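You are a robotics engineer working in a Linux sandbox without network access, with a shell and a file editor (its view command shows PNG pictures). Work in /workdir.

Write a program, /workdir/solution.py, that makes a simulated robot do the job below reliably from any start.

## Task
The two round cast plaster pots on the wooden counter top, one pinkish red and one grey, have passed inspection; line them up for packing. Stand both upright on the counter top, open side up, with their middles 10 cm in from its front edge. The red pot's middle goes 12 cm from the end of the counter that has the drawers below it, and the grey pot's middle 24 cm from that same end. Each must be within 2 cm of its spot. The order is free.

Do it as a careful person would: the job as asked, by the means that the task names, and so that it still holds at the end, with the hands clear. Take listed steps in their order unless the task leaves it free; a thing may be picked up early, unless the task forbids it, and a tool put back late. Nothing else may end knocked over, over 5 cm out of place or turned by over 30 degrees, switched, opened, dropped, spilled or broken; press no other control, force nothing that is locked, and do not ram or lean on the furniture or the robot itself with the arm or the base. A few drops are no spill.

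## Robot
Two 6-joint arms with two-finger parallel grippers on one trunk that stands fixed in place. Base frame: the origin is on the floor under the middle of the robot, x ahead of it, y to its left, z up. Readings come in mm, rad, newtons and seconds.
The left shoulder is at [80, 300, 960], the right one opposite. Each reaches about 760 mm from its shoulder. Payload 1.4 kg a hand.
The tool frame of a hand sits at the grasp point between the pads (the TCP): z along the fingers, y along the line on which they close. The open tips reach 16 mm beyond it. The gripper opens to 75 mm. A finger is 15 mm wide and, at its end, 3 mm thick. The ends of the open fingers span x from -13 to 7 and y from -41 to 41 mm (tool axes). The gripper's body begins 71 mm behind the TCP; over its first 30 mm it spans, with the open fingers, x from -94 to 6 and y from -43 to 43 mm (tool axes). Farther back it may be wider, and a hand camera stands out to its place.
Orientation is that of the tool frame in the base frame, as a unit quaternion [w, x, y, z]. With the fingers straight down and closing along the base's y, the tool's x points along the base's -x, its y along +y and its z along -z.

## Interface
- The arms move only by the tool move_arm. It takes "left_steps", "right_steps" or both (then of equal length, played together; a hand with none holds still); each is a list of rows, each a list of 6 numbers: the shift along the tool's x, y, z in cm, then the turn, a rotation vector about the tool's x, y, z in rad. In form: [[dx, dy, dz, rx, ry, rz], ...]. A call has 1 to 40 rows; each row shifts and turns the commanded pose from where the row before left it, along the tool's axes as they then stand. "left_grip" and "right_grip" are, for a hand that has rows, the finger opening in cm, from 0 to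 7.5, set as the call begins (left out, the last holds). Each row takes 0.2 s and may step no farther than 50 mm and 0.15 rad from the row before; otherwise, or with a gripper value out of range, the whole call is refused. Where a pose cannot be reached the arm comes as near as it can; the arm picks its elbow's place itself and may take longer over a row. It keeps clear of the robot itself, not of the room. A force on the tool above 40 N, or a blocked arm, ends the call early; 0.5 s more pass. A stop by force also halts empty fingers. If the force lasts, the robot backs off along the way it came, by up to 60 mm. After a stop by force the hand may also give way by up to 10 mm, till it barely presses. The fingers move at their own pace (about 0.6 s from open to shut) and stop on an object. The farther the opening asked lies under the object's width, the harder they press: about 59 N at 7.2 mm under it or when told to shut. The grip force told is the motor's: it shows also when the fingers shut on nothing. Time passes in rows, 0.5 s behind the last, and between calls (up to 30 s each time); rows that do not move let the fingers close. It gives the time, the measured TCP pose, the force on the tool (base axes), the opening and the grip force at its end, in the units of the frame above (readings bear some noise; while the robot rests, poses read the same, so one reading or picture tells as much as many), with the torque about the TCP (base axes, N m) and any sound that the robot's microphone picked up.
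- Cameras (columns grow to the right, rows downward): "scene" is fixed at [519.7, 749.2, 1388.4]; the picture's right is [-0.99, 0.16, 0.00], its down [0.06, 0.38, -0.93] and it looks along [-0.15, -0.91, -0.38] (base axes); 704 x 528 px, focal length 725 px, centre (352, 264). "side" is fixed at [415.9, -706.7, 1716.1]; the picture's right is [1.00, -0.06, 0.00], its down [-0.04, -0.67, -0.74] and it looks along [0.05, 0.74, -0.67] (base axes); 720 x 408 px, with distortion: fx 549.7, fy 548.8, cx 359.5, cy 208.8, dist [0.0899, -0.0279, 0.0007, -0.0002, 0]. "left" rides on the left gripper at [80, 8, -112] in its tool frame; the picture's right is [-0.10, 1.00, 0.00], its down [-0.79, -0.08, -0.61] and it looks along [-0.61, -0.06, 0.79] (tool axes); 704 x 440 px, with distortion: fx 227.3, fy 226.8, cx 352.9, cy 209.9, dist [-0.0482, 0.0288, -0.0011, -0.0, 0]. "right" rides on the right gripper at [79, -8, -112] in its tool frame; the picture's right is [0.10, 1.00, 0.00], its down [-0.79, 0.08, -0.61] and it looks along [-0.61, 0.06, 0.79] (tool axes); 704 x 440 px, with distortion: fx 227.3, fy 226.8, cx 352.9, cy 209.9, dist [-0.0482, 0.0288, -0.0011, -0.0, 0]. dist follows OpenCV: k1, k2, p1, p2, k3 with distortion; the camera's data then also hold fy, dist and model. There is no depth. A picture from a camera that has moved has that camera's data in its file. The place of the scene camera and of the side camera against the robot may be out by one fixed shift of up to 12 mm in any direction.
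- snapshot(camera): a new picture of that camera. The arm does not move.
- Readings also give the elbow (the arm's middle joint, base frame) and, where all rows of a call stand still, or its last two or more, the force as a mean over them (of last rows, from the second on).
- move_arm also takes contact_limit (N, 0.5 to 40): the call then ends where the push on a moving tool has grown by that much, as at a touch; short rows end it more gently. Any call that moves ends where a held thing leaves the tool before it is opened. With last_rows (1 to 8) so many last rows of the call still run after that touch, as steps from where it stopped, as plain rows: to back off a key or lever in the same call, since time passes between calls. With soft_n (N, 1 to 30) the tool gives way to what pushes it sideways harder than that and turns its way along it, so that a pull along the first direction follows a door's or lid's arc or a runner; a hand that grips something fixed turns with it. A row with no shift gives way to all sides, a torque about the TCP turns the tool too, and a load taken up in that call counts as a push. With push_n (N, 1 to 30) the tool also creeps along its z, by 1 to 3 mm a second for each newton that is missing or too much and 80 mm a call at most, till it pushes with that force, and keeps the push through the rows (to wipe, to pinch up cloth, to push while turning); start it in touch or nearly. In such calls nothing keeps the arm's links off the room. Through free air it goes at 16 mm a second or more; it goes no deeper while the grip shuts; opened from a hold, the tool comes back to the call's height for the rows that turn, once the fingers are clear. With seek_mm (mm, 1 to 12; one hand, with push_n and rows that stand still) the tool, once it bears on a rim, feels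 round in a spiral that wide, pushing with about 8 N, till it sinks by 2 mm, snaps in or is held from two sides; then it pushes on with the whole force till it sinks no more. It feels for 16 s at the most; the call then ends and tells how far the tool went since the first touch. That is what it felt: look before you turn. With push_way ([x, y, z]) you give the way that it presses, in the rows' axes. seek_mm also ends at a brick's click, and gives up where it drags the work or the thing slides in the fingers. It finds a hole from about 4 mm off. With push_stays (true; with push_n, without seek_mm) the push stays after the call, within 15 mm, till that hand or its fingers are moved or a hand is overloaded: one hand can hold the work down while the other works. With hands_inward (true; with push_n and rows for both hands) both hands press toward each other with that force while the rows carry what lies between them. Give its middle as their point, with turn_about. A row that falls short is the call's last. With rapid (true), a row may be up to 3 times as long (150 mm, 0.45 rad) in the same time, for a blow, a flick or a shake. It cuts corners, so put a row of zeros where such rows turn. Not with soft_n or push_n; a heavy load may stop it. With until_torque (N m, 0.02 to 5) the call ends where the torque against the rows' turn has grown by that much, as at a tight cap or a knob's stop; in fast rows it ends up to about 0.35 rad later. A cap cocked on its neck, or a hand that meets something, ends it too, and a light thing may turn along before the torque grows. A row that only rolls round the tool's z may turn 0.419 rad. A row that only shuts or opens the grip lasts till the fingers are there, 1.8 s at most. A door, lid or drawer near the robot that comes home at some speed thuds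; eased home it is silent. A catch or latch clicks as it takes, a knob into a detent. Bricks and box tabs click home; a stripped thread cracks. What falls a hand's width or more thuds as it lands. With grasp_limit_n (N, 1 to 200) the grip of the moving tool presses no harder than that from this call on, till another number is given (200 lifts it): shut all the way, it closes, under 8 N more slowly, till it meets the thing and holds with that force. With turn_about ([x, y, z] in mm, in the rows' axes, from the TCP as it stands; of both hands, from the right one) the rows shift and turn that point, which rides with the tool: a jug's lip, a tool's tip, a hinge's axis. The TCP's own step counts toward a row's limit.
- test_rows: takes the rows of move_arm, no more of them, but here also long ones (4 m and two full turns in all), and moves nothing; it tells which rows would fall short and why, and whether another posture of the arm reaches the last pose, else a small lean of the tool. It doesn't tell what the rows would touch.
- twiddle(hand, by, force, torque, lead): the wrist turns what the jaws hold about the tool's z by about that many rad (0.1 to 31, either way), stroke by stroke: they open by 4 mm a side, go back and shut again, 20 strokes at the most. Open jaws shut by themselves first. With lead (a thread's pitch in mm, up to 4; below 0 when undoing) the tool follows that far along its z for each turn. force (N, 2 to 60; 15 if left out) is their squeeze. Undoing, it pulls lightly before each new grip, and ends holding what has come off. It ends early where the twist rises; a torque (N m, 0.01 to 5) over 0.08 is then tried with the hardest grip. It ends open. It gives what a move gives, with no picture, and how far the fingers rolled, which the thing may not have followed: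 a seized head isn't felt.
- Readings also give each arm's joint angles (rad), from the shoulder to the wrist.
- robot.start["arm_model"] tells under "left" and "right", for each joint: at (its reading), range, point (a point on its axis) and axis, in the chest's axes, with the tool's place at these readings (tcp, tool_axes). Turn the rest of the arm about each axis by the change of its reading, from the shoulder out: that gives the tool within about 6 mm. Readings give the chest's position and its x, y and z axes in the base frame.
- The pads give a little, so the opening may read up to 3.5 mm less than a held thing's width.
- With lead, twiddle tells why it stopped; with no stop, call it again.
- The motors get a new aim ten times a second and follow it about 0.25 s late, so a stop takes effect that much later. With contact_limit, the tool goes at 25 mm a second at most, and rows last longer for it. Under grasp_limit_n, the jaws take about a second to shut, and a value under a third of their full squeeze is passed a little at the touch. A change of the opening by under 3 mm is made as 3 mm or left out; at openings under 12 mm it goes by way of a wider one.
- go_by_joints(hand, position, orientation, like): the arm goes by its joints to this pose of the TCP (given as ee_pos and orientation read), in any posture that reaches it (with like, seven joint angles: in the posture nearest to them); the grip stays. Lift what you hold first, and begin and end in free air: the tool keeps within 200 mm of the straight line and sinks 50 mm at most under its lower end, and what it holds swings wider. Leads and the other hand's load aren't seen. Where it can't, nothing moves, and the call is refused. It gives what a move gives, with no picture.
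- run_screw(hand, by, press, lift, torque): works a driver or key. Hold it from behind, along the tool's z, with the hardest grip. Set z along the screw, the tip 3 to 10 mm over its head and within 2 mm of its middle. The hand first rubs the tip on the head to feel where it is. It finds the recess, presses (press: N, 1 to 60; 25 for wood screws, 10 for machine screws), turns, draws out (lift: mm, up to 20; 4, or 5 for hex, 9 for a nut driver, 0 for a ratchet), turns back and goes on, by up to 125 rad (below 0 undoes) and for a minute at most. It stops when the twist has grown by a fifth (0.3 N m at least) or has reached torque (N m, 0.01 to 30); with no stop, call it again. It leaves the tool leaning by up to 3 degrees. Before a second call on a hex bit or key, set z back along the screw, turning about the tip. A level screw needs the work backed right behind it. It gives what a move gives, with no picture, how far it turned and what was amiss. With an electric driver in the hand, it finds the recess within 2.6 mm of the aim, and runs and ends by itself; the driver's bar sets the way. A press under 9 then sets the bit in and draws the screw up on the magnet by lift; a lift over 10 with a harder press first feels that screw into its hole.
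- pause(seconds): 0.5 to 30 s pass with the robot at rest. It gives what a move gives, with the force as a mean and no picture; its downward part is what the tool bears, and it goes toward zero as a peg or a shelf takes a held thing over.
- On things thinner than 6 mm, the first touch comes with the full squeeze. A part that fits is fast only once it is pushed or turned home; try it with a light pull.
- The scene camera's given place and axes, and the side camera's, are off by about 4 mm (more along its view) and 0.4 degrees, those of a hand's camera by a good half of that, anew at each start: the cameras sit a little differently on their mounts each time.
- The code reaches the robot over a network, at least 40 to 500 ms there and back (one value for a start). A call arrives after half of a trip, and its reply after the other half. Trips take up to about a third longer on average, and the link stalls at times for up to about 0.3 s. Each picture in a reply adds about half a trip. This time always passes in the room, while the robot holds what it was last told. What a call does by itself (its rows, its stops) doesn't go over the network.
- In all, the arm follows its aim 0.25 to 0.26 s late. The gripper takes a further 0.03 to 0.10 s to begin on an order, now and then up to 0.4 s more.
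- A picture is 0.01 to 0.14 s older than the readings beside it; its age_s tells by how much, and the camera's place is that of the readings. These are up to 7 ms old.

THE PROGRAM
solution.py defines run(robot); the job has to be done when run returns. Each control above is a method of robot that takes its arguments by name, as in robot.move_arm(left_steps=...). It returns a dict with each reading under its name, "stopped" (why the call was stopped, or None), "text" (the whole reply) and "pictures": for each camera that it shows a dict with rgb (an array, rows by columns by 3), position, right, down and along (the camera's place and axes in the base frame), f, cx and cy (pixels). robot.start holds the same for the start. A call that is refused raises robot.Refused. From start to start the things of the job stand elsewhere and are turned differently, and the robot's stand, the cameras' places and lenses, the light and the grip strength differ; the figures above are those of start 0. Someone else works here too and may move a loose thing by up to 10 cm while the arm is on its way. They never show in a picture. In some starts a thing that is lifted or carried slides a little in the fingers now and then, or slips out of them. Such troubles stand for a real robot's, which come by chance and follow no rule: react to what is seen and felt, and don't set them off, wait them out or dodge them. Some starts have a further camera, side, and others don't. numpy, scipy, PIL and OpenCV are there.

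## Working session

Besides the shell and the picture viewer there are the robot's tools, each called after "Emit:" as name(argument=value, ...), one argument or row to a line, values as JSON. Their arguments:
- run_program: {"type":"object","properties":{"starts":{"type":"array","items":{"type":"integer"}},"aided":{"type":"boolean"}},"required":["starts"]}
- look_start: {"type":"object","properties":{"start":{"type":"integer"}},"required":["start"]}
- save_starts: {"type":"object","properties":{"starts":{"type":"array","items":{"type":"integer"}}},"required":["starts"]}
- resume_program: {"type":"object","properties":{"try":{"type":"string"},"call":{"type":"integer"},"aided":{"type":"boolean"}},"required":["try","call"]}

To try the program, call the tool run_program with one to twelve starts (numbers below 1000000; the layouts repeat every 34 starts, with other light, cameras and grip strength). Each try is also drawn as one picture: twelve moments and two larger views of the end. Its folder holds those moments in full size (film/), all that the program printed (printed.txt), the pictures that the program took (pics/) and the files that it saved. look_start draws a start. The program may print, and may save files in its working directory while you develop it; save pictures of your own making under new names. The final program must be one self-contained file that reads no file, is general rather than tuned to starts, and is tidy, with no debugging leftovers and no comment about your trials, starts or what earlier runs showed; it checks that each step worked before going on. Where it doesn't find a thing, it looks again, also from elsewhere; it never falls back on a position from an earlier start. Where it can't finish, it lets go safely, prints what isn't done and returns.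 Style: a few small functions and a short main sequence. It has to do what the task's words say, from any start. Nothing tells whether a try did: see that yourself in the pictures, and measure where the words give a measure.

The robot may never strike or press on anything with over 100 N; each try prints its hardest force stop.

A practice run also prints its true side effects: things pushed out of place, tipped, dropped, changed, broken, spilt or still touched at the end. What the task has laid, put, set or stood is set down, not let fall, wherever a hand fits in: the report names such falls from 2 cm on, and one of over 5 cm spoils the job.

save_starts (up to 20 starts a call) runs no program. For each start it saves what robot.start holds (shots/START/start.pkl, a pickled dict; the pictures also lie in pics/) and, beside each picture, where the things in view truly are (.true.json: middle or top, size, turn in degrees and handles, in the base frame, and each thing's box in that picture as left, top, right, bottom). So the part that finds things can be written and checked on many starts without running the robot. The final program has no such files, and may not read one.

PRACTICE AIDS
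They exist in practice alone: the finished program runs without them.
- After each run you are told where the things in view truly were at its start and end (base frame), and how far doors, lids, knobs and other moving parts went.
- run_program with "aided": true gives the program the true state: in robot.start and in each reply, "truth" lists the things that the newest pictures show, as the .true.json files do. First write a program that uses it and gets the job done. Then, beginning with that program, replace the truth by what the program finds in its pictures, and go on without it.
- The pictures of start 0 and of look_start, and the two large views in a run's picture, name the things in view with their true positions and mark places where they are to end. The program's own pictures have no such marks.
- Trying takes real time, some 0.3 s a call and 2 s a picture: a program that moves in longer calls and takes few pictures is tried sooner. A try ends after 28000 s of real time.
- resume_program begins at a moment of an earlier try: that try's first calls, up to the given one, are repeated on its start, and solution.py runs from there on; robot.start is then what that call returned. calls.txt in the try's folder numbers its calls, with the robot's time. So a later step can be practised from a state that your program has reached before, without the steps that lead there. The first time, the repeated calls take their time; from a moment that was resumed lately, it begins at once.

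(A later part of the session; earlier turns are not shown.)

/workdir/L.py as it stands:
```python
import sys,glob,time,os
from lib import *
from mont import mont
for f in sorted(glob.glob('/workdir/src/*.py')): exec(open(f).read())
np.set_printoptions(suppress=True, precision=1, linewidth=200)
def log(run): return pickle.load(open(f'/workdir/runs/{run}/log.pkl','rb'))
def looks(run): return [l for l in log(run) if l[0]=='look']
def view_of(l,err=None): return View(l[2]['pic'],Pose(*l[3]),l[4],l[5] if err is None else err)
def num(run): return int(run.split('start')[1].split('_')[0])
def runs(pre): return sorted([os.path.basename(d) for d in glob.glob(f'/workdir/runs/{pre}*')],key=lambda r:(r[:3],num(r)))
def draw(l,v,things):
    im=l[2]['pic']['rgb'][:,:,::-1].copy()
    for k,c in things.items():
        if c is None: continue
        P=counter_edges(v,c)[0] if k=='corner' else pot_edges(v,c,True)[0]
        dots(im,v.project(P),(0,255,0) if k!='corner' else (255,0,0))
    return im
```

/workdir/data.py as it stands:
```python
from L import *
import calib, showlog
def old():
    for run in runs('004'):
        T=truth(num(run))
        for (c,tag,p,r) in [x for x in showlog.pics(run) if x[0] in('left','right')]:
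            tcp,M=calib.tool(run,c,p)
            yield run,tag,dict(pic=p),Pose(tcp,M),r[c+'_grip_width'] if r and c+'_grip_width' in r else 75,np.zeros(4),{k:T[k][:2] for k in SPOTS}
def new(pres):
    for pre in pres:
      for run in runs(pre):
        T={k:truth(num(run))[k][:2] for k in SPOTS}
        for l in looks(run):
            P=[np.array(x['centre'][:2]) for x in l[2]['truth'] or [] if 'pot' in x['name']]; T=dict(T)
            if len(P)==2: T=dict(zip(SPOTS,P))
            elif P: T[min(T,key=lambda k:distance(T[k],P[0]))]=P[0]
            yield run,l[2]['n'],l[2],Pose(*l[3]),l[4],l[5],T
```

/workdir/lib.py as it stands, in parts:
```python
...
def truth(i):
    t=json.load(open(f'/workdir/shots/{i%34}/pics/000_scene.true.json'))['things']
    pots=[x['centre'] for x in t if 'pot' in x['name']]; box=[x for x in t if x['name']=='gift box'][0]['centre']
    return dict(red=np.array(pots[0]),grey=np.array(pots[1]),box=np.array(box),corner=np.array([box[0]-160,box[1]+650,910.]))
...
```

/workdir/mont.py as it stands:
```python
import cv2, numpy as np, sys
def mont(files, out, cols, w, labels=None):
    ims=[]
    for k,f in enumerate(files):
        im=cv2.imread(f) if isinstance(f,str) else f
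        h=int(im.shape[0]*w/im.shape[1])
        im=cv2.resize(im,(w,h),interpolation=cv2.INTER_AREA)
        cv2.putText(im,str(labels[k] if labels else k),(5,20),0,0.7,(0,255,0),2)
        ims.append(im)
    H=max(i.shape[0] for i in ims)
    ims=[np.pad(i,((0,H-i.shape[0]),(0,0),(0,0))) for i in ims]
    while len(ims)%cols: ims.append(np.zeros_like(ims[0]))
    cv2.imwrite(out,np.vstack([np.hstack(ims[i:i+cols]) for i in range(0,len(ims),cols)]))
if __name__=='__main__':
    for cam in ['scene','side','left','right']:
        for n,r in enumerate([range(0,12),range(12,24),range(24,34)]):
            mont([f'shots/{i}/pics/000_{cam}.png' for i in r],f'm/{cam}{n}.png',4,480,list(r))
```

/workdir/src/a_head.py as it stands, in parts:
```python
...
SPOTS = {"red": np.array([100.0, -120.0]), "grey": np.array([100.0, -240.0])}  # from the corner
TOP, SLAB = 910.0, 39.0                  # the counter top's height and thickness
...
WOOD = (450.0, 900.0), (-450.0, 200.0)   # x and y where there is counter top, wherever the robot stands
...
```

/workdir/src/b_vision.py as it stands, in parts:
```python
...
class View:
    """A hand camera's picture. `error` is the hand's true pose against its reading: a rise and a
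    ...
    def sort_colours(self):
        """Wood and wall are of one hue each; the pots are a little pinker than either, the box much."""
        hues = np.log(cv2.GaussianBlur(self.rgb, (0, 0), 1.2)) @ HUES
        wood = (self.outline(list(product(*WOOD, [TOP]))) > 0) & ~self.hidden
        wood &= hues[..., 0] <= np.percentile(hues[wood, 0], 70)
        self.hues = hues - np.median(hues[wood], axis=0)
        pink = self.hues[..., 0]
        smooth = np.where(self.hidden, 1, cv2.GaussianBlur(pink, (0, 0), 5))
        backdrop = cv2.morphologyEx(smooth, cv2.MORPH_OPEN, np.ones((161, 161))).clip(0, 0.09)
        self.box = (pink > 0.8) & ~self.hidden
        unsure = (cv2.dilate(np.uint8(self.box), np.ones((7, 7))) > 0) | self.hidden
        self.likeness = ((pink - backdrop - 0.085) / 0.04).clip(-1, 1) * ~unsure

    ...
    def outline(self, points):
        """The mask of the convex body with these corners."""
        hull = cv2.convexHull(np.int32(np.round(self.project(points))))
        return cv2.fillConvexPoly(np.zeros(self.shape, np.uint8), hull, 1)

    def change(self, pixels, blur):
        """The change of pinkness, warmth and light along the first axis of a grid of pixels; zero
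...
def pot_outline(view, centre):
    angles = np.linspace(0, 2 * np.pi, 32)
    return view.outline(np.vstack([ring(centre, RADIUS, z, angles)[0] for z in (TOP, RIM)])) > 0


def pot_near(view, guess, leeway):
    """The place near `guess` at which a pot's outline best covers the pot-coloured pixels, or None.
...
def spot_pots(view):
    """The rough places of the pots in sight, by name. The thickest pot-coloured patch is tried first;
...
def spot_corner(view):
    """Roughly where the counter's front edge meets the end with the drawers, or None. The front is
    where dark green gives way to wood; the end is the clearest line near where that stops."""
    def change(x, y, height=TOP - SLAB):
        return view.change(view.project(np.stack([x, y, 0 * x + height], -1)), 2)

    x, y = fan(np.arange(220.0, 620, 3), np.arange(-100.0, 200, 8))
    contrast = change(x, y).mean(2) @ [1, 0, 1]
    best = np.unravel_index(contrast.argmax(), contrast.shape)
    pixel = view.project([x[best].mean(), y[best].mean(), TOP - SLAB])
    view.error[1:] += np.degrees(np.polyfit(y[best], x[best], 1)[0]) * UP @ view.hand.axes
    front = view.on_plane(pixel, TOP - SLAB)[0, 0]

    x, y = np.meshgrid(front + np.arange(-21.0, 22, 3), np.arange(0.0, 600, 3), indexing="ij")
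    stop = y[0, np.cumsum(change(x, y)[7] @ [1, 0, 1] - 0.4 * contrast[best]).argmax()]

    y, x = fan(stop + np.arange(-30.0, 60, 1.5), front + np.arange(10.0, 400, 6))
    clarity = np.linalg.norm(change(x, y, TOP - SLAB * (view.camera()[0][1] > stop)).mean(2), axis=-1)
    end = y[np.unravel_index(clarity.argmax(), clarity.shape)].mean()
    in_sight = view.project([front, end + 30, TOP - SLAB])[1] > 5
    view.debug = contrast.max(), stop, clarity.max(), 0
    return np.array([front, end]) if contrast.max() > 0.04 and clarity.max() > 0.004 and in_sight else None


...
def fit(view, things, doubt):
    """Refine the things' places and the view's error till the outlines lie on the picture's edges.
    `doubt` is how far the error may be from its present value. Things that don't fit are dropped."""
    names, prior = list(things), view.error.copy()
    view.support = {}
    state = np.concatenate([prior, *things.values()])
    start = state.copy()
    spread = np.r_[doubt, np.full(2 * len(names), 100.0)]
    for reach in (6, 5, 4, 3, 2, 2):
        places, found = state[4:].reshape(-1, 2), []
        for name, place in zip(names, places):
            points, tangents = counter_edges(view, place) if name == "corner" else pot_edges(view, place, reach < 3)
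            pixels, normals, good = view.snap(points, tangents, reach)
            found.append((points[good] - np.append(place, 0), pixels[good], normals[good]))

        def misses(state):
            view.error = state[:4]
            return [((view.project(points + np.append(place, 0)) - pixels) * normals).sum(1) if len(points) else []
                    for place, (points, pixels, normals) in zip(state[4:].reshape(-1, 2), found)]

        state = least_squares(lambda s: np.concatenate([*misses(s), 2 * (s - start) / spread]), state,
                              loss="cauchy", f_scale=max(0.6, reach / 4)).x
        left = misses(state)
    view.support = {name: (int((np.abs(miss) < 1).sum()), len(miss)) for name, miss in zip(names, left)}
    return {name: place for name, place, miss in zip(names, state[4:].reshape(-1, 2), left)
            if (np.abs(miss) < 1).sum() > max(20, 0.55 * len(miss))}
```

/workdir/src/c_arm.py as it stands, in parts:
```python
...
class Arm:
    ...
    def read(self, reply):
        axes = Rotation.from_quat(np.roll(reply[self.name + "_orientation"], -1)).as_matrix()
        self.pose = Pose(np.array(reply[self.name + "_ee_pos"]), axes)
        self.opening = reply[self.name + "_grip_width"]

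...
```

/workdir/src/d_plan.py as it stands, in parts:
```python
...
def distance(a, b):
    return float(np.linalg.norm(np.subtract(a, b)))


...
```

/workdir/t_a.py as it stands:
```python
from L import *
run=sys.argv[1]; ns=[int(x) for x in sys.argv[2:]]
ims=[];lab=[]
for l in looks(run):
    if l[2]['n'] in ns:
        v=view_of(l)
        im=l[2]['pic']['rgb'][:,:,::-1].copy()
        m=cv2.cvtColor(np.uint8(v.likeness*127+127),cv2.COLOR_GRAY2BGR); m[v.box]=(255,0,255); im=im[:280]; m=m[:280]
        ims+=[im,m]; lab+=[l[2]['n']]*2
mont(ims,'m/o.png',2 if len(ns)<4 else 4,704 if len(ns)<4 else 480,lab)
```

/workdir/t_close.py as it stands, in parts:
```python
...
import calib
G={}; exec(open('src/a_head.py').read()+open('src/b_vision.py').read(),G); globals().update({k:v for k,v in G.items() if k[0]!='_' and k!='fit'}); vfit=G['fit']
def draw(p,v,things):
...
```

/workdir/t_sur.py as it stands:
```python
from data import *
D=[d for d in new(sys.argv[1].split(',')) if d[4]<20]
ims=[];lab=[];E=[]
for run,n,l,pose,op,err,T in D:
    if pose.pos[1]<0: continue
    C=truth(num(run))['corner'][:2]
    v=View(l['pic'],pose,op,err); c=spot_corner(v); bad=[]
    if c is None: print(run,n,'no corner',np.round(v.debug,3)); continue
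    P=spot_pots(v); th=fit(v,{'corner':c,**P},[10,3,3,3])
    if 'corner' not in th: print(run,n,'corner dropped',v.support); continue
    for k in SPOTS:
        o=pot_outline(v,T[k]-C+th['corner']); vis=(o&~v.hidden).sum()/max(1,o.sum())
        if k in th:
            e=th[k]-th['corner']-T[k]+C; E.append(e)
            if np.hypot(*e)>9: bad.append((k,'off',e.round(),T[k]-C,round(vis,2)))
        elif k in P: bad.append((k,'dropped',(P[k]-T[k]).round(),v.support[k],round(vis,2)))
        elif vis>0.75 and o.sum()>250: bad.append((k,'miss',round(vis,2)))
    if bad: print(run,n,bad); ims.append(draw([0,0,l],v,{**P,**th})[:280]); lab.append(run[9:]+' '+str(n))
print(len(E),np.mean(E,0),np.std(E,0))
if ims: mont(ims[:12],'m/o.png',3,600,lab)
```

```bash
cd /workdir; f(){ python3 tr.py $1 full | sed "s/\.0//g; s/  */ /g" | awk -v a=$2 -v b=$3 '{n=$2+0; if(n>=a&&n<=b) print}' | cut -c1-150; echo; }; f 008_start79 95 122; f 008_start71 98 130; f 008_start86 68 75; f 008_start96 95 101;  f 008_start73 126 135
```

```text
 fit 95 {'g': [561, -111]} [-2.4 -1.1 1.9 0.1] [(79, 89)] | [439 179 937]t0 [ 558 -114 937]t0
 close 96 204 to [ 576. -151. 957.] e [ 1.4 -0.5 4.8] r [ 0. -1. -0.] w 50 0.2 [-2 -1 1]
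 close 97 206 to [ 576. -151. 957.] e [-0.7 -0.4 -0.5] r [-0. 0. -0.] w 50 0 [ 0 -1 0]
 fit 98 {'g': [561, -111]} [-2. -1.1 1.8 0.1] [(62, 82)] | [439 179 937]t0 [ 558 -114 937]t0
 carry 100 209 to [ 575. -151. 971.] e [ -6.6 -2.2 -12.5] r [ 0. 2. -0.] w 10.3 55.9 [-7 -2 -4]
 carry 101 211 to [ 575. -151. 971.] e [-2.4 -2.8 -4.2] r [0. 1. 0.] w 10.3 56 [ 2 0 -3]
 carry 102 212 to [ 575. -151. 971.] e [-4.4 -2.7 -7.4] r [ 0. 2. -0.] w 10.3 56.2 [-1 -1 -4]
 carry 103 214 to [ 575. -151. 971.] e [1.6 0.6 2.2] r [-0. -1. -0.] w 10.3 55.8 [ 0 0 -4]
 carry 104 217 to [521. -61. 971.] e [ 7.3 1. 12.7] r [ 1. -2. 1.] w 7 56.2 [6 2 1]
 carry 105 218 to [521. -61. 971.] e [ 7. 1.4 10.6] r [ 0. -3. 0.] w 7 56 [ 1 -1 3]
 carry 106 220 to [521. -61. 971.] e [6.5 1.6 9.9] r [ 0. -2. 0.] w 7 55.7 [-2 -2 2]
 carry 107 222 to [521. -61. 971.] e [6.4 1.8 9.6] r [ 0. -2. 0.] w 7 56.8 [3 0 7]
 carry 108 225 to [466. 30. 971.] e [ 3.9 0.7 10.9] r [ 1. -2. -1.] w 7.1 56.3 [-2 -5 2]
 carry 109 226 to [466. 30. 971.] e [ 3.6 0.9 10.1] r [ 1. -2. -0.] w 7.1 56.1 [2 0 9]
 carry 110 228 to [466. 30. 971.] e [3.2 1.1 9.7] r [ 0. -2. -0.] w 7.1 56.2 [ 2 -3 8]
 carry 111 229 to [466. 30. 971.] e [3.2 1.1 9.4] r [ 0. -2. -0.] w 7.1 55.5 [-1 -4 8]
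 carry 112 231 to [466. 30. 963.] e [ 3.4 1.6 16.7] r [ 1. -3. -0.] w 7.1 56.2 [ 2 -2 15]
 carry 113 232 to [466. 30. 963.] e [ 3.9 0.9 15.8] r [-1. -2. 0.] w 7.1 55.6 [-2 -3 13]
 carry 114 234 to [466. 30. 963.] e [ 3.6 1.3 15.6] r [ 0. -2. 0.] w 7.1 56 [ 0 -3 15]
 carry 115 236 to [466. 30. 963.] e [ 3.2 1.9 15.8] r [ 0. -2. 0.] w 7.1 55.9 [-1 -5 14]
 let_g 116 237 to [470. 32. 973.] e [ 0.5 -0.5 8. ] r [ 0. -1. -0.] w 7.1 56 [ 2 0 11]
 let_g 117 238 to [470. 32. 981.] e [0. 0. 0.] r [0. 0. 0.] w 7.1 56.1 [-2 -4 6]
 let_g 119 243 to [ 434. 9. 1000.] e [-24.4 -6.6 -41.4] r [-2. 9. 1.] w 49.6 0.1 [5 3 1]
 let_g 120 248 to [ 314. -88. 1090.] e [ -4.1 0.7 -12.1] r [-1. 3. -0.] w 49.6 0 [ 0 0 -2]
 let_g 121 253 to [ 259. -393. 1120.] e [ 5.9 3.3 -10.5] r [-2. 3. -0.] w 13.6 0.1 [-1 1 -2]

 let_g 98 248 to [ 464. 90. 1000.] e [-0.8 -0.7 -6. ] r [-0. 1. 0.] w 49.9 0 [ 0 0 -2]
 let_g 99 252 to [ 374. 126. 1090.] e [ 0.3 -1.4 -1. ] r [ 0. 0. -0.] w 49.9 0 [ 1 0 -2]
 fit 101 {'c': [382, 246], 'r': [474, 181], 'g': [479, -234]} [-0.6 -0.6 1. 3.4] [(107, 108), (92, 96), (82, 100)] | [473 184 937]t0 [ 478 -233 937]t0
 close 102 258 to [ 347. 174. 1089.] e [ 0. -0.8 1.9] r [ 0. -0. 0.] w 49.9 0.1 [ 3 -1 3]
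 close 103 261 to [ 391. 161. 1023.] e [-0.7 -0.4 0.5] r [ 0. -0. -0.] w 49.9 0 [-1 0 2]
 fit 104 {'r': [475, 180]} [-2.9 -0.6 0. 3.5] [(80, 91)] | [473 184 937]t0 [ 478 -233 937]t0
 close 105 265 to [445. 145. 995.] e [-1.6 1.7 -3.2] r [-0. 0. 0.] w 49.9 0.1 [-4 1 -2]
 close 106 267 to [445. 145. 995.] e [ 1. -1.4 0.2] r [ 0. -0. 0.] w 49.9 0.1 [-3 2 -2]
 fit 107 {'r': [474, 180]} [-2.6 -0.6 0.7 3.5] [(87, 92)] | [473 184 937]t0 [ 478 -233 937]t0
 close 108 270 to [462. 139. 957.] e [-0. 1.3 1.3] r [-0. 0. -0.] w 49.9 0 [1 0 2]
 fit 109 {'r': [474, 181]} [-3.1 -0.6 -0.6 3.5] [(61, 85)] | [473 184 937]t0 [ 478 -233 937]t0
 carry 111 276 to [462. 140. 971.] e [-5.9 1.4 -9.9] r [ 0. 2. -0.] w 9.6 58.5 [-4 2 -4]
 carry 112 277 to [462. 140. 971.] e [-2.7 0.6 -4.4] r [ 0. 1. -0.] w 9.6 59 [-1 0 -4]
 carry 113 279 to [462. 140. 971.] e [ 0.2 -1.3 -0.3] r [ 0. 0. -0.] w 9.6 58.9 [ 1 0 -5]
 carry 114 281 to [466. 87. 971.] e [ 3. -0.2 7.1] r [ 0. -1. 0.] w 7 59.1 [-3 3 -1]
 carry 115 283 to [466. 87. 971.] e [ 3.1 -0.4 6.6] r [ 0. -1. 0.] w 7 58.9 [1 0 5]
 carry 116 285 to [466. 87. 971.] e [ 2.7 -0.4 6.5] r [-0. -1. 0.] w 7 59.3 [ 2 -1 6]
 carry 117 286 to [466. 87. 971.] e [ 2.6 -0.7 6.1] r [-0. -1. 0.] w 7 58.9 [2 0 8]
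 carry 118 288 to [466. 87. 963.] e [ 8.7 -2.8 13.3] r [ 0. -3. -0.] w 7 58.8 [ 0 0 11]
 carry 119 290 to [466. 87. 963.] e [ 7.8 -3.4 12.8] r [ 0. -3. -0.] w 7 59.1 [ 1 0 11]
 carry 120 292 to [466. 87. 963.] e [ 7.3 -3.5 12.5] r [ 0. -3. -0.] w 7 59.3 [ 2 0 12]
 carry 121 294 to [466. 87. 963.] e [ 7.9 -3.7 12.8] r [ 0. -2. -0.] w 7 59.1 [-3 2 6]
 let_g 122 295 to [474. 83. 970.] e [0.9 0. 6. ] r [-0. -0. -0.] w 7 59.2 [ 0 1 12]
 let_g 123 297 to [474. 83. 964.] e [ 0.2 -0.7 11.8] r [ 0. -1. 0.] w 7 59.5 [-2 1 15]
 let_g 124 299 to [474. 82. 975.] e [0. 0.6 1.1] r [-0. -1. -0.] w 7 59.5 [3 0 7]
 let_g 126 303 to [ 439. 97. 1000.] e [-16.7 8.3 -25.1] r [-1. 6. 0.] w 50.5 0.1 [ 3 -1 0]
 let_g 127 308 to [ 316. 149. 1090.] e [ -5. 1.6 -11. ] r [0. 2. 0.] w 50.5 0 [ 2 -1 -4]
 fit 129 {'c': [383, 246], 'r': [457, 125], 'g': [480, -234]} [-0.2 -0.7 0.9 3.3] [(99, 100), (83, 87), (81, 100)] | [455 128 937]t0 [ 478 -233 937]t0
 close 130 314 to [ 330. 135. 1089.] e [-5.8 1.2 -6.2] r [ 1. 2. -0.] w 50.5 0 [2 0 3]

 close 68 178 to [ 355. -166. 1089.] e [5.3 2.4 3.9] r [-0. -1. 1.] w 50.2 0 [-2 -2 -3]
 close 69 182 to [ 398. -153. 1023.] e [-0.3 -0.1 2.2] r [ 0. -0. -0.] w 50.2 0 [0 0 2]
 fit 70 {'g': [481, -173]} [-12.6 0.4 3.6 -2. ] [(88, 89)] | [499 177 937]t0 [ 483 -177 937]t0
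 close 71 186 to [ 449. -139. 995.] e [-1.3 0.3 -2.3] r [-0. 0. -0.] w 50.2 0.1 [-4 0 -1]
 fit 72 {'g': [480, -173]} [-12.4 0.4 3.8 -2. ] [(85, 90)] | [499 177 937]t0 [ 483 -177 937]t0
 close 73 189 to [ 468. -133. 957.] e [-0.3 -2.2 -1.4] r [ 0. 0. -0.] w 50.2 0 [0 0 2]
 fit 74 {} [-13. 0.4 3.8 -2. ] [] | [499 177 937]t0 [ 483 -177 937]t0
 let_g 75 192 to [ 444. -142. 1000.] e [-0.6 2. 2.5] r [-0. -0. -0.] w 50.2 0 [ 0 -1 -3]

 close 95 209 to [ 341. -240. 1089.] e [7.7 1.2 3. ] r [ 0. -2. -0.] w 49.6 0 [-2 -1 -3]
 close 96 212 to [ 383. -224. 1023.] e [ 0.9 -0.4 3.8] r [ 0. -1. 0.] w 49.6 0 [ 0 -2 1]
 fit 97 {'g': [432, -157]} [0.5 0.8 1.2 0.1] [(82, 89)] | [435 173 937]t0 [ 433 -162 937]t0
 close 98 215 to [ 428. -203. 995.] e [-2.1 0.1 -2.4] r [0. 1. 0.] w 49.6 0.1 [-4 -1 -1]
 close 99 217 to [ 428. -203. 995.] e [0.5 1. 1. ] r [-0. -0. 0.] w 49.6 0.2 [ 1 0 -2]
 fit 100 {} [0.6 0.8 1.2 0.1] [] | [435 173 937]t0 [ 433 -162 937]t0
 let_g 101 218 to [ 427. -203. 1000.] e [-1.7 0.1 1.5] r [ 0. -0. -0.] w 49.6 0 [ 1 0 -1]

 carry 126 256 to [460. 25. 963.] e [-1.2 0.1 -3.7] r [ 0. 1. -0.] w 10.1 60.3 [ 2 -2 -3]
 carry 127 258 to [460. 25. 963.] e [ 1.6 -0.4 4.4] r [-0. -1. -0.] w 10.1 60 [-1 1 -4]
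 carry 128 259 to [460. 25. 963.] e [-0.5 0. -3. ] r [ 0. 0. -0.] w 10.1 59.6 [ 1 -1 -1]
 let_g 129 260 to [460. 25. 954.] e [0.3 0. 4.2] r [-0. -0. 0.] w 10.1 59.6 [ 3 -3 3]
 let_g 130 262 to [460. 25. 948.] e [-0.1 -0.2 10.1] r [-0. -1. -0.] w 10.1 60.6 [ 2 -2 7]
 let_g 131 263 to [459. 24. 958.] e [-0.1 -0.2 0.8] r [ 0. -0. 0.] w 10.1 59.7 [ 2 -1 -1]
 STOP 132 let_go out of reach
 let_g 133 267 to [ 439. 36. 1000.] e [15. -6.2 24.4] r [ 0. -3. 0.] w 50.1 0 [ 0 0 -2]
 let_g 134 270 to [ 397. 62. 1090.] e [ 6.4 -3. 17.6] r [-0. -2. 0.] w 50.1 0 [-2 2 -3]
```

```bash
cd /workdir; ls runs/008_start79/film runs/008_start71/film | tr '\n' ' '; python3 t_a.py 008_start86 72 74; cp m/o.png m/a.png;  python3 t_a.py 008_start96 97 100; python3 - <<'E'
import cv2,numpy as np
a=cv2.imread('m/a.png');b=cv2.imread('m/o.png'); cv2.imwrite('m/o.png',cv2.resize(np.vstack([a,b]),None,fx=0.8,fy=0.8))
E
```

```text
runs/008_start71/film: 00_0s.png 01_28s.png 02_51s.png 03_69s.png 04_98s.png 05_128s.png 06_170s.png 07_215s.png 08_273s.png 09_326s.png 10_408s.png 11_487s.png  runs/008_start79/film: 00_0s.png 01_19s.png 02_40s.png 03_65s.png 04_83s.png 05_107s.png 06_127s.png 07_153s.png 08_180s.png 09_226s.png 10_268s.png 11_305s.png 
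```

View /workdir/m/o.png

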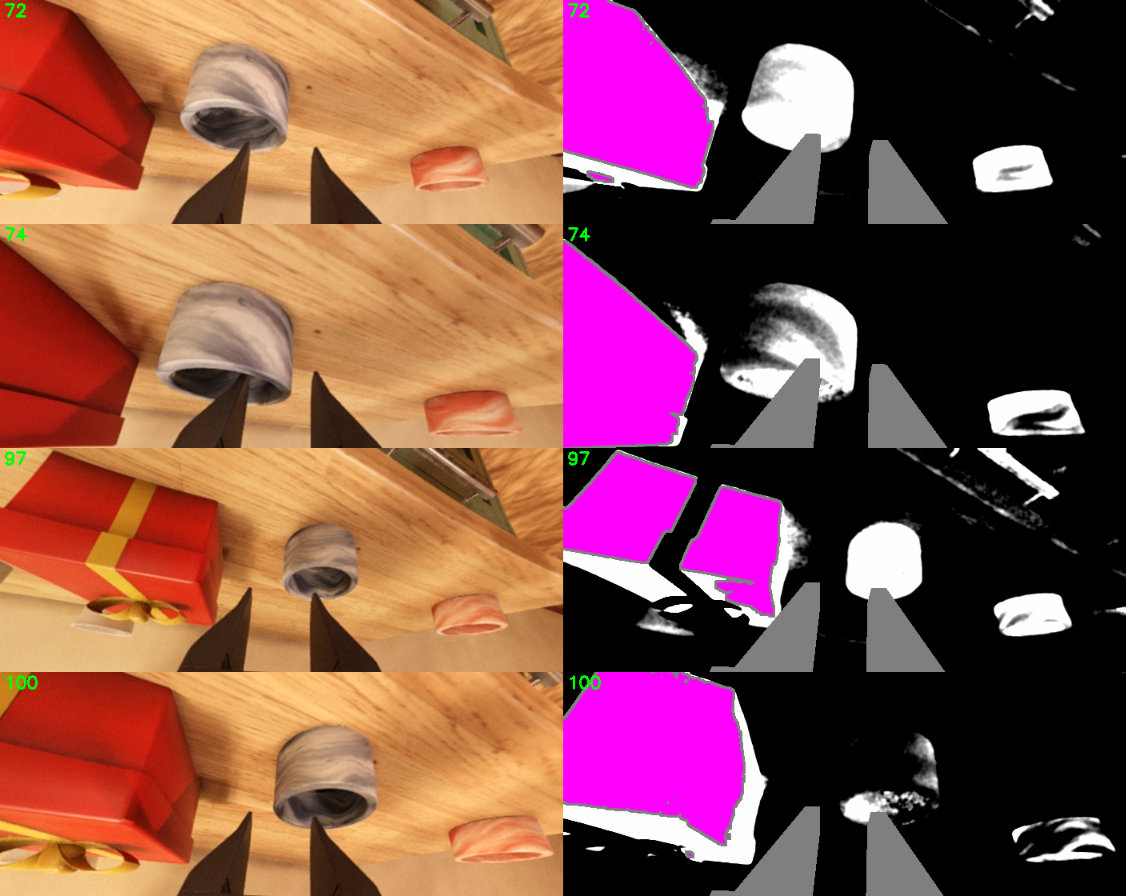

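```bash
cd /workdir; python3 - <<'E'
s=open('src/b_vision.py').read()
s=s.replace('''        wood = (self.outline(list(product(*WOOD, [TOP]))) > 0) & ~self.hidden
        wood &= hues[..., 0] <= np.percentile(hues[wood, 0], 70)
''','''        usual = np.abs(hues[..., 0] - np.percentile(hues[~self.hidden, 0], 40)) < 0.14
        wood = (self.outline(list(product(*WOOD, [TOP]))) > 0) & usual & ~self.hidden
''')
open('src/b_vision.py','w').write(s)
E
cat > t_w.py <<'E'
from data import *
D=list(new(sys.argv[1].split(',')))
R=[]
for run,n,l,pose,op,err,T in D:
    v=View(l['pic'],pose,op,err)
    if op<30: continue
    k=min(SPOTS,key=lambda k:np.hypot(*(T[k]-pose.pos[:2]-(60 if pose.pos[2]>1005 else 0)*pose.axes[:2,2])))
    p=pot_near(v,T[k],10)
    if p is None: R.append((-1,run,n,k,v,l)); continue
    o=pot_outline(v,p)&~v.hidden; R.append((v.likeness[o].mean(),run,n,k,v,l))
R.sort(key=lambda r:r[0]); print(len(R),np.round([r[0] for r in R[:30]],2).tolist())
ims=[];lab=[]
for s,run,n,k,v,l in R[:12]:
    m=cv2.cvtColor(np.uint8(v.likeness*127+127),cv2.COLOR_GRAY2BGR); m[v.box]=(255,0,255)
    ims+=[l['pic']['rgb'][:260,:,::-1].copy(),m[:260]]; lab+=[run[9:]+' '+str(n),'']
mont(ims,'m/o.png',4,420,lab)
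E
python3 t_w.py 008
```

```text
146 [0.64, 0.74, 0.8, 0.84, 0.86, 0.88, 0.88, 0.89, 0.89, 0.9, 0.9, 0.91, 0.91, 0.91, 0.91, 0.92, 0.92, 0.92, 0.92, 0.92, 0.92, 0.92, 0.92, 0.93, 0.93, 0.93, 0.93, 0.93, 0.93, 0.93]
```

View /workdir/m/o.png

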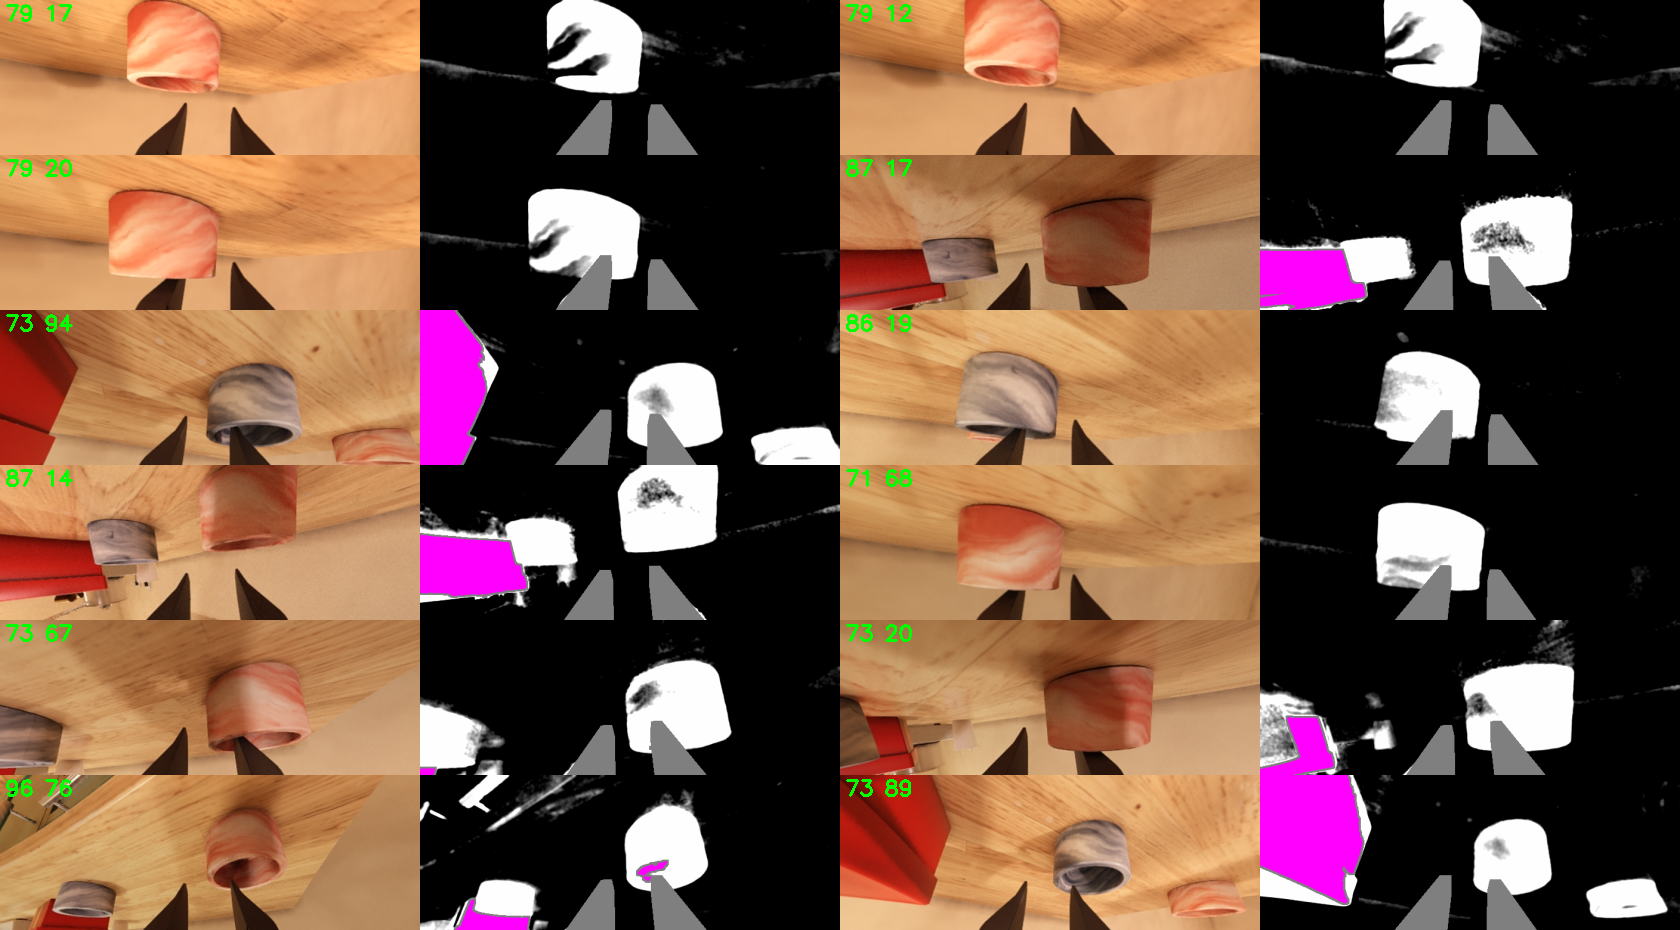

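View /workdir/runs/008_start79/film/09_226s.png

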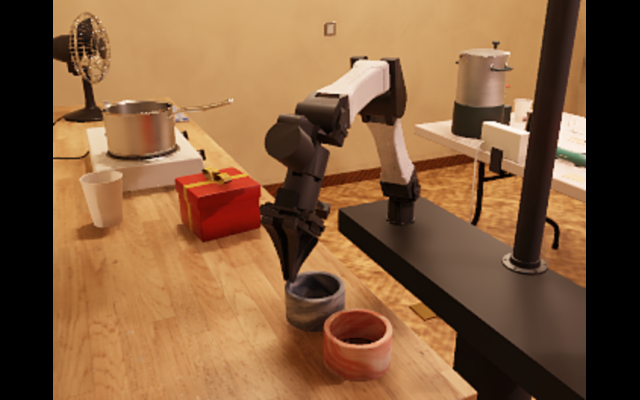

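```bash
cd /workdir; python3 tr.py 008_start72 full | cut -c1-200; python3 tr.py 008_start78 full| cut -c1-200; python3 - <<'E'
from L import *
for run in runs('008'):
    st=None;W=[];out=[]
    for l in log(run):
        if l[0]=='in' and l[1]=='carry': W=[]; st=1
        if l[0]=='out' and l[1]=='carry': st=0; out.append('%.1f(%+.1f %+.1f)'%(W[0],min(W)-W[0],max(W)-W[0]))
        if l[0]=='call' and st: h='left' if 'left_steps' in l[2] else 'right'; W.append(l[3][h+'_grip_width'])
    print(run[9:],*out)
E
python3 t_sur.py 008 | cut -c1-200
```

```text
== 008_start72
   fit 8 {'g': [421.0, -100.0], 'r': [620.0, -49.0]} [ 8.   4.5 -1.8  7.8] [(14, 45), (89, 100), (94, 100)] | [653  -5 937]t0 [463 -83 937]t0
   fit 10 {'c': [340.0, 304.0], 'g': [470.0, -76.0], 'r': [664.0, 0.0]} [ 3.6  1.1 -2.1  1. ] [(66, 77), (88, 100), (93, 100)] | [653  -5 937]t0 [463 -83 937]t0
 survey {'c': [340.0, 304.0], 'g': [30.0, -140.0], 'r': [223.0, -184.0]} | [653  -5 937]t0 [463 -83 937]t0
== 008_start78
   fit 6 {'c': [299.0, 138.0], 'g': [431.0, -127.0]} [-4.2 -1.4  6.5 -2.7] [(32, 53), (81, 100)] | [739 115 937]t0 [ 432 -124  937]t0
   fit 10 {'c': [321.0, 334.0], 'g': [422.0, -143.0]} [-9.2 -5.6  1.9  1. ] [(94, 95), (92, 100)] | [739 115 937]t0 [ 432 -124  937]t0
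   fit 12 {'c': [332.0, 348.0], 'g': [432.0, -122.0], 'r': [749.0, 113.0]} [-11.   -2.2   4.5  -2.1] [(53, 57), (51, 65), (90, 100)] | [739 115 937]t0 [ 432 -124  937]t0
 survey {'c': [332.0, 348.0], 'g': [-0.0, -230.0], 'r': [317.0, -115.0]} | [739 115 937]t0 [ 432 -124  937]t0
70 11.1(-0.2 +0.0) 9.9(+0.0 +0.0) 10.5(+0.0 +0.0)
71 9.6(-0.5 +0.0) 12.1(-12.1 +0.0) 10.6(+0.0 +0.0) 9.6(-2.6 +0.0) 9.4(+0.0 +0.0) 9.5(-1.0 +0.0) 9.8(+0.0 +0.0)
72
73 10.8(-10.8 +0.0) 10.8(-10.8 +0.0) 10.1(+0.0 +0.0) 10.1(+0.0 +0.0) 10.1(+0.0 +0.0)
74 11.8(+0.0 +0.0) 10.7(-0.3 +0.0) 11.5(+0.0 +0.0)
78
79 10.6(-0.6 +0.0) 10.4(-10.4 +0.0) 10.1(+0.0 +0.0) 10.3(-3.3 +0.0) 9.8(-0.3 +0.0)
84 10.5(+0.0 +0.0) 10.8(+0.0 +0.0) 9.8(+0.0 +0.0) 9.8(+0.0 +0.0) 10.1(+0.0 +0.0)
86 10.3(+0.0 +0.0) 11.8(-1.5 +0.0) 10.3(+0.0 +0.0) 10.6(-1.5 +0.0)
87 12.3(-0.9 +0.0) 9.6(+0.0 +0.0) 10.5(+0.0 +0.0)
96 10.7(-0.1 +0.0) 10.1(+0.0 +0.0) 10.9(+0.0 +0.0) 10.6(+0.0 +0.0)
101 9.4(+0.0 +0.0) 10.4(+0.0 +0.0) 10.8(+0.0 +0.0) 10.1(-0.4 +0.0)
008_start72 6 no corner [  0.1 288.    0.    0. ]
008_start72 8 corner dropped {'corner': (14, 46), 'grey': (89, 100), 'red': (95, 100)}
008_start73 136 no corner [  0.1 255.    0.    0. ]
008_start78 6 [('red', 'miss', np.float64(1.0)), ('grey', 'off', array([ 30., 209.]), array([ 102., -474.]), np.float64(1.0))]
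008_start78 8 no corner [  0.1 243.    0.    0. ]
008_start84 6 [('red', 'off', array([  9., -25.]), array([ 335., -357.]), np.float64(1.0)), ('grey', 'off', array([ -0., -21.]), array([ 186., -496.]), np.float64(1.0))]
142 [-0.6  2.7] [ 3.1 17.7]
```

```bash
cd /workdir; cat > t_c.py <<'E'
from data import *
ims=[];lab=[]
for a in sys.argv[1:]:
    run,n=a.split(':'); l=[l for l in looks(run) if l[2]['n']==int(n)][0]; v=view_of(l); c=spot_corner(v); e=v.error.copy()
    im=draw(l,v,{'corner':c if c is not None else np.array([truth(num(run))['corner'][0],v.debug[1]])})
    th={} if c is None else fit(v,{'corner':c,**spot_pots(v)},[10,3,3,3])
    print(a,l[3][0].round(),c,truth(num(run))['corner'],np.round(v.debug,4).tolist(),l[5],e,v.error,th.get('corner'),v.support if c is not None else '')
    ims.append(im[:300]); lab.append(a[9:])
mont(ims,'m/o.png',2,704,lab)
E
python3 t_c.py 008_start72:6 008_start72:8 008_start73:136 008_start78:6 008_start78:8 008_start84:6
```

```text
008_start72:6 [ 299.  251. 1114.] None [330. 300. 910.] [0.116, 288.0, 0.0188, 0.0] [-0.  0.  0.  0.] [-0.   0.5  0.   1. ] [-0.   0.5  0.   1. ] None 
008_start72:8 [ 301.  249. 1115.] [312.4 252. ] [330. 300. 910.] [0.0441, 216.0, 0.0056, 0.0] [-0.  0.  0.  0.] [-0.   4.   0.   7.6] [ 7.6  4.6 -1.8  7.8] None {'corner': (14, 46), 'grey': (89, 100), 'red': (95, 100)}
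008_start73:136 [ 337.  234. 1130.] None [380. 300. 910.] [0.1221, 255.0, 0.0154, 0.0] [ 3.1 -0.7 -1.6 -0.5] [ 3.1 -0.7 -1.6 -0.5] [ 3.1 -0.7 -1.6 -0.5] None 
008_start78:6 [ 300.  249. 1115.] [324.  124.5] [330. 350. 910.] [0.1058, 150.0, 0.0111, 0.0] [-0.  0.  0.  0.] [-0.  -1.1 -0.  -2. ] [-4.1 -1.4  6.5 -2.7] [299.  138.2] {'corner': (32, 53), 'grey': (81, 100)}
008_start78:8 [ 249.   80. 1121.] None [330. 350. 910.] [0.1207, 243.0, 0.0171, 0.0] [-5.  -1.4  6.5 -2.7] [-5.   0.2  6.5 -0.3] [-5.   0.2  6.5 -0.3] None 
008_start84:6 [ 299.  250. 1114.] [330.9 255. ] [330. 250. 910.] [0.1285, 243.0, 0.0213, 0.0] [-0.  0.  0.  0.] [-0.   0.8  0.   1.5] [32.7 -4.3  0.1  1.8] [349.4 283. ] {'corner': (92, 92), 'grey': (80, 100), 'red': (88, 100)}
```

View /workdir/m/o.png

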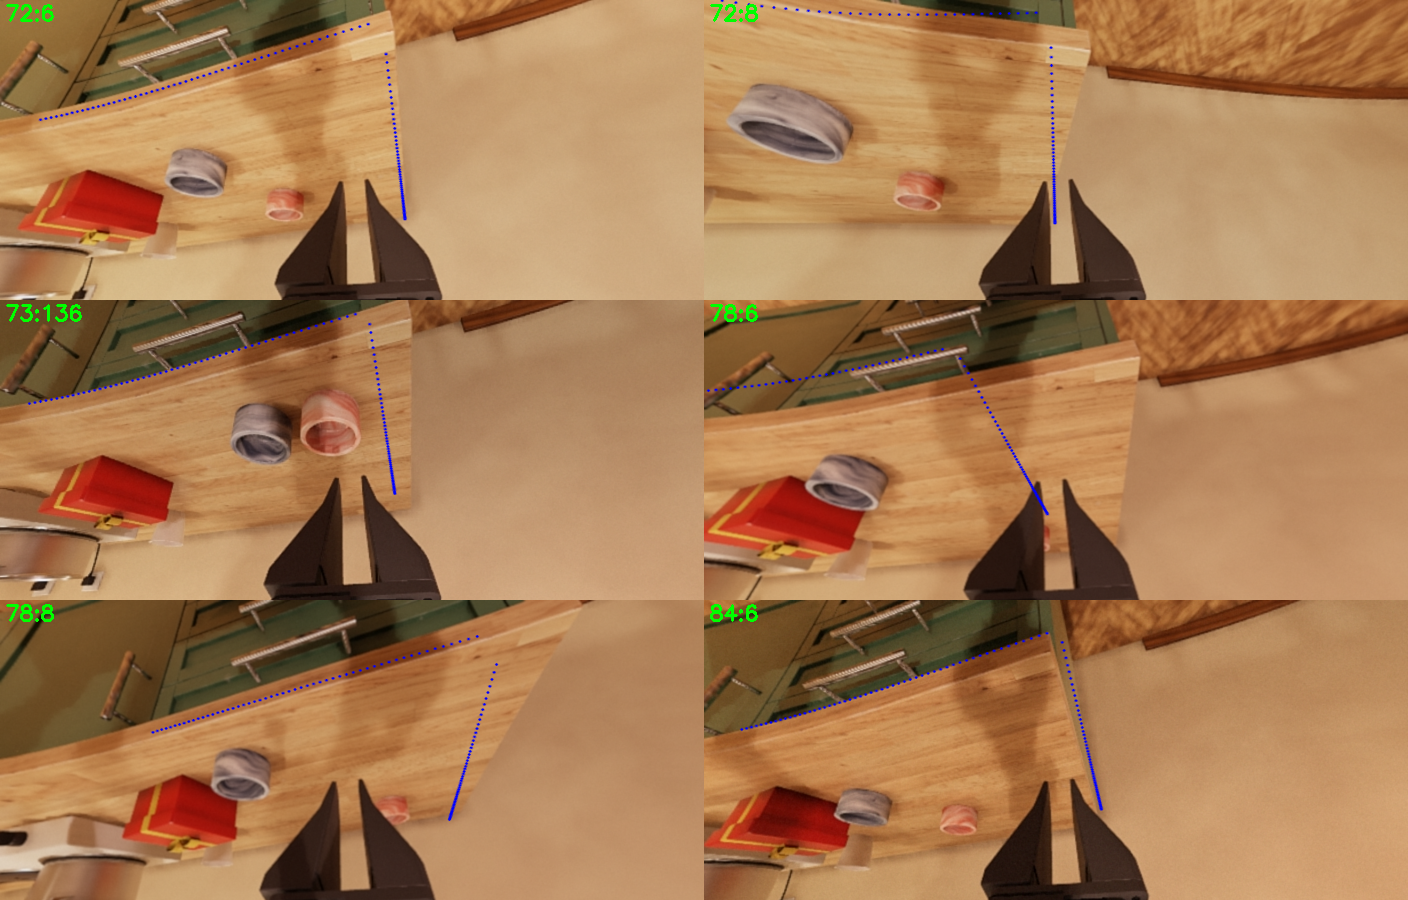

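```bash
cd /workdir; f(){ python3 tr.py $1 full | sed "s/\.0//g; s/  */ /g" | awk -v a=$2 -v b=$3 '{n=$2+0; if(n>=a&&n<=b) print}' | cut -c1-150; echo; }; f 008_start86 44 65; f 008_start71 52 58
python3 - <<'E'
s=open('src/b_vision.py').read()
s=s.replace("contrast = change(x, y).mean(2) @ [1, 0, 1]","contrast = (change(x, y) @ [1, 0, 1]).clip(-0.08, 0.08).mean(2)")
open('src/b_vision.py','w').write(s)
E
python3 - <<'E'
from data import *
S=[];K=[]
for run,n,l,pose,op,err,T in new(['006','007','008']):
    if op>20 or pose.pos[1]<0: continue
    C=truth(num(run))['corner'][:2]; v=View(l['pic'],pose,op,err); c=spot_corner(v)
    if c is None: 
        if run[:3]!='006': print(run,n,'none',np.round(v.debug,3).tolist())
        continue
    th=fit(v,{'corner':c,**spot_pots(v)},[10,3,3,3]); s=v.support['corner']; S.append(s[0]/s[1]); K.append(v.debug[::2])
    if s[0]/s[1]<0.85 or 'corner' not in th or distance(th['corner'],C)>20: print(run,n,c-C,th.get('corner',C)-C,s,np.round(v.debug,3).tolist())
print(np.percentile(S,[0,2,5,50]).round(2).tolist(),np.percentile(K,[0,2,5,50],axis=0).round(3).tolist())
E
```

```text
 fit 44 {'r': [730, -112]} [-18.1 0.9 2.5 -2.3] [(46, 54)] | [ 735 -115 937]t0 [ 483 -177 937]t0
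 carry 46 118 to [ 729. -154. 975.] e [-4.1 -1. -6.6] r [ 0. 2. -0.] w 10.6 52.3 [-4 -2 -3]
 carry 47 119 to [ 729. -154. 975.] e [-1.9 2. -7.1] r [ 0. 1. -0.] w 10.6 53 [-6 -1 -1]
 carry 48 121 to [ 729. -154. 975.] e [ 1.1 0.1 -5.8] r [-0. 0. -0.] w 10.6 52 [-1 0 -2]
 carry 49 123 to [ 729. -154. 975.] e [ 0.3 1.4 -5.2] r [-0. 0. -0.] w 10.6 53.1 [ 1 0 -4]
 carry 50 127 to [672. -80. 975.] e [ 0.9 -5.9 -3.9] r [1. 1. 0.] w 10.3 53.5 [7 3 0]
 carry 51 128 to [672. -80. 975.] e [-0.8 -2.3 -3.6] r [ 0. 0. -0.] w 10.3 53.3 [ 4 1 -3]
 carry 52 132 to [615. -6. 975.] e [-1. 2.1 -2.4] r [-0. 1. -0.] w 10.3 53.1 [ 6 3 -3]
 carry 53 135 to [559. 69. 975.] e [-1.7 -0.1 -2. ] r [-0. 1. 0.] w 10.3 53.3 [ 4 3 -2]
 carry 54 138 to [502. 146. 975.] e [ 1.5 -2.4 -2.5] r [1. 1. 0.] w 10.3 53 [-3 -6 -2]
 carry 55 140 to [502. 146. 967.] e [1. 3.8 6.1] r [-0. -1. 0.] w 10.3 52.9 [1 1 1]
 carry 56 142 to [502. 146. 967.] e [0.6 0.3 6.9] r [-0. -1. 0.] w 10.3 53 [5 4 0]
 carry 57 143 to [502. 146. 967.] e [-0.7 1.5 5.6] r [-0. -1. 0.] w 10.3 53 [-4 -5 -2]
 carry 58 145 to [502. 146. 967.] e [ 1.6 -0. 4.8] r [-0. -1. 0.] w 10.3 53.1 [-5 -4 0]
 let_g 59 146 to [504. 146. 966.] e [1.1 3.7 6.7] r [-0. -1. 0.] w 10.3 53.2 [-1 0 4]
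 let_g 60 148 to [505. 149. 973.] e [-0.5 1. 1.3] r [-0. -0. -0.] w 10.3 53.1 [-3 -4 -2]
 let_g 62 153 to [ 493. 143. 1000.] e [1. 0.3 7.4] r [-0. -1. 0.] w 50.2 0 [ 0 0 -3]
 let_g 63 156 to [ 424. 100. 1090.] e [ 0.5 -0.4 -1.1] r [ 0. 0. -0.] w 50.2 0 [3 4 2]
 let_g 64 165 to [ 259. -393. 1120.] e [ 3.9 -0.9 2.4] r [-0. -0. -0.] w 14.4 0 [ 0 2 -3]

 carry 52 128 to [ 752. -166. 975.] e [-2.6 -0.4 -3.3] r [ 0. 0. -0.] w 11.2 58.7 [7 2 0]
 carry 53 134 to [ 689. -104. 975.] e [ 0.9 -3.5 -9.2] r [0. 1. 0.] w 11.2 59.9 [ 8 1 -2]
 carry 54 135 to [ 689. -104. 975.] e [-3.5 -1.1 -9.2] r [ 0. 2. -1.] w 11.2 58.7 [-2 -2 -5]
 STOP 55 carry stopped in row 4 (right hand): the held thing left the tool; the commanded pose is now the measured one
 carry 55 136 to [ 689. -104. 975.] e [ 6.2 1.9 25.5] r [-0. -3. 1.] w 0 40 [-1 0 -2]
 let_g 56 138 to [ 695. -102. 1001.] e [3.7 2.4 9.7] r [-0. -2. 1.] w 0 40.3 [ 4 2 -2]
 let_g 57 142 to [ 619. -105. 1090.] e [-0.4 -0.9 22.3] r [-1. -3. 1.] w 0 40.3 [-2 -2 -2]
 let_g 58 149 to [ 259. -393. 1120.] e [1. 0.4 3. ] r [-0. -1. 0.] w 14 0.1 [ 0 2 -3]

006_start66 8 [33.   8.5] [20.8 41.9] (107, 108) [0.078, 195.0, 0.019, 0.0]
008_start72 6 none [0.075, 273.0, 0.017, 0.0]
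008_start72 8 none [0.029, 216.0, 0.006, 0.0]
008_start72 10 none [0.038, 294.0, 0.013, 0.0]
008_start73 136 [ -5.9 -90. ] [   1.6 -103.1] (66, 85) [0.074, 234.0, 0.014, 0.0]
008_start73 138 none [0.036, 297.0, 0.011, 0.0]
008_start78 8 none [0.078, 240.0, 0.017, 0.0]
008_start84 6 [-2.1  5. ] [19.4 33. ] (92, 92) [0.077, 243.0, 0.022, 0.0]
008_start96 6 none [0.076, 303.0, 0.034, 0.0]
[0.78, 0.9, 0.92, 0.98] [[0.05, 0.006], [0.051, 0.007], [0.073, 0.012], [0.075, 0.018]]
```

```bash
cd /workdir; python3 - <<'E'
s=open('src/b_vision.py').read()
s=s.replace('''    contrast = (change(x, y) @ [1, 0, 1]).clip(-0.08, 0.08).mean(2)
''','''    contrast = np.sqrt((change(x, y) @ [1, 0, 1]).clip(0)).mean(2) ** 2
''')
s=s.replace("contrast.max() > 0.04","contrast.max() > 0.03")
s=s.replace('''if (np.abs(miss) < 1).sum() > max(20, 0.55 * len(miss))}''','''if (np.abs(miss) < 1).sum() > max(20, (0.85 if name == "corner" else 0.6) * len(miss))}''')
open('src/b_vision.py','w').write(s)
E
cat > t_k.py <<'E'
from data import *
S=[];K=[]
for run,n,l,pose,op,err,T in new(sys.argv[1].split(',')):
    if op>20 or pose.pos[1]<0: continue
    C=truth(num(run))['corner'][:2]; v=View(l['pic'],pose,op,err); c=spot_corner(v)
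    if c is None: 
        if run[:3]!='006': print(run,n,'none',np.round(v.debug,3).tolist())
        continue
    th=fit(v,{'corner':c,**spot_pots(v)},[10,3,3,3]); s=v.support['corner']; S.append(s[0]/s[1]); K.append([*v.debug[::2],v.debug[1]-c[1]])
    if s[0]/s[1]<0.88 or 'corner' not in th or distance(th['corner'],C)>20: print(run,n,c-C,th.get('corner',C)-C,s,np.round(v.debug,3).tolist())
print(np.percentile(S,[0,2,5,50]).round(2).tolist(),np.percentile(K,[0,2,5,50,100],axis=0).round(3).tolist())
E
python3 t_k.py 006,007,008
```

```text
006_start66 8 [29.  4.] [19.9 42. ] (107, 108) [0.118, 192.0, 0.019, 0.0]
008_start72 6 none [0.111, 288.0, 0.019, 0.0]
008_start72 8 none [0.021, 264.0, 0.012, 0.0]
008_start72 10 [  5.2 -27. ] [10.4  4.2] (66, 77) [0.032, 246.0, 0.014, 0.0]
008_start73 136 none [0.117, 255.0, 0.015, 0.0]
008_start73 138 none [0.027, 201.0, 0.018, 0.0]
008_start78 8 none [0.118, 237.0, 0.017, 0.0]
008_start84 6 [0.9 5. ] [19.4 33. ] (92, 92) [0.124, 243.0, 0.021, 0.0]
[0.86, 0.91, 0.92, 0.97] [[0.032, 0.007, -27.0], [0.046, 0.011, -13.5], [0.099, 0.013, -10.5], [0.116, 0.018, 0.0], [0.136, 0.033, 21.0]]
```

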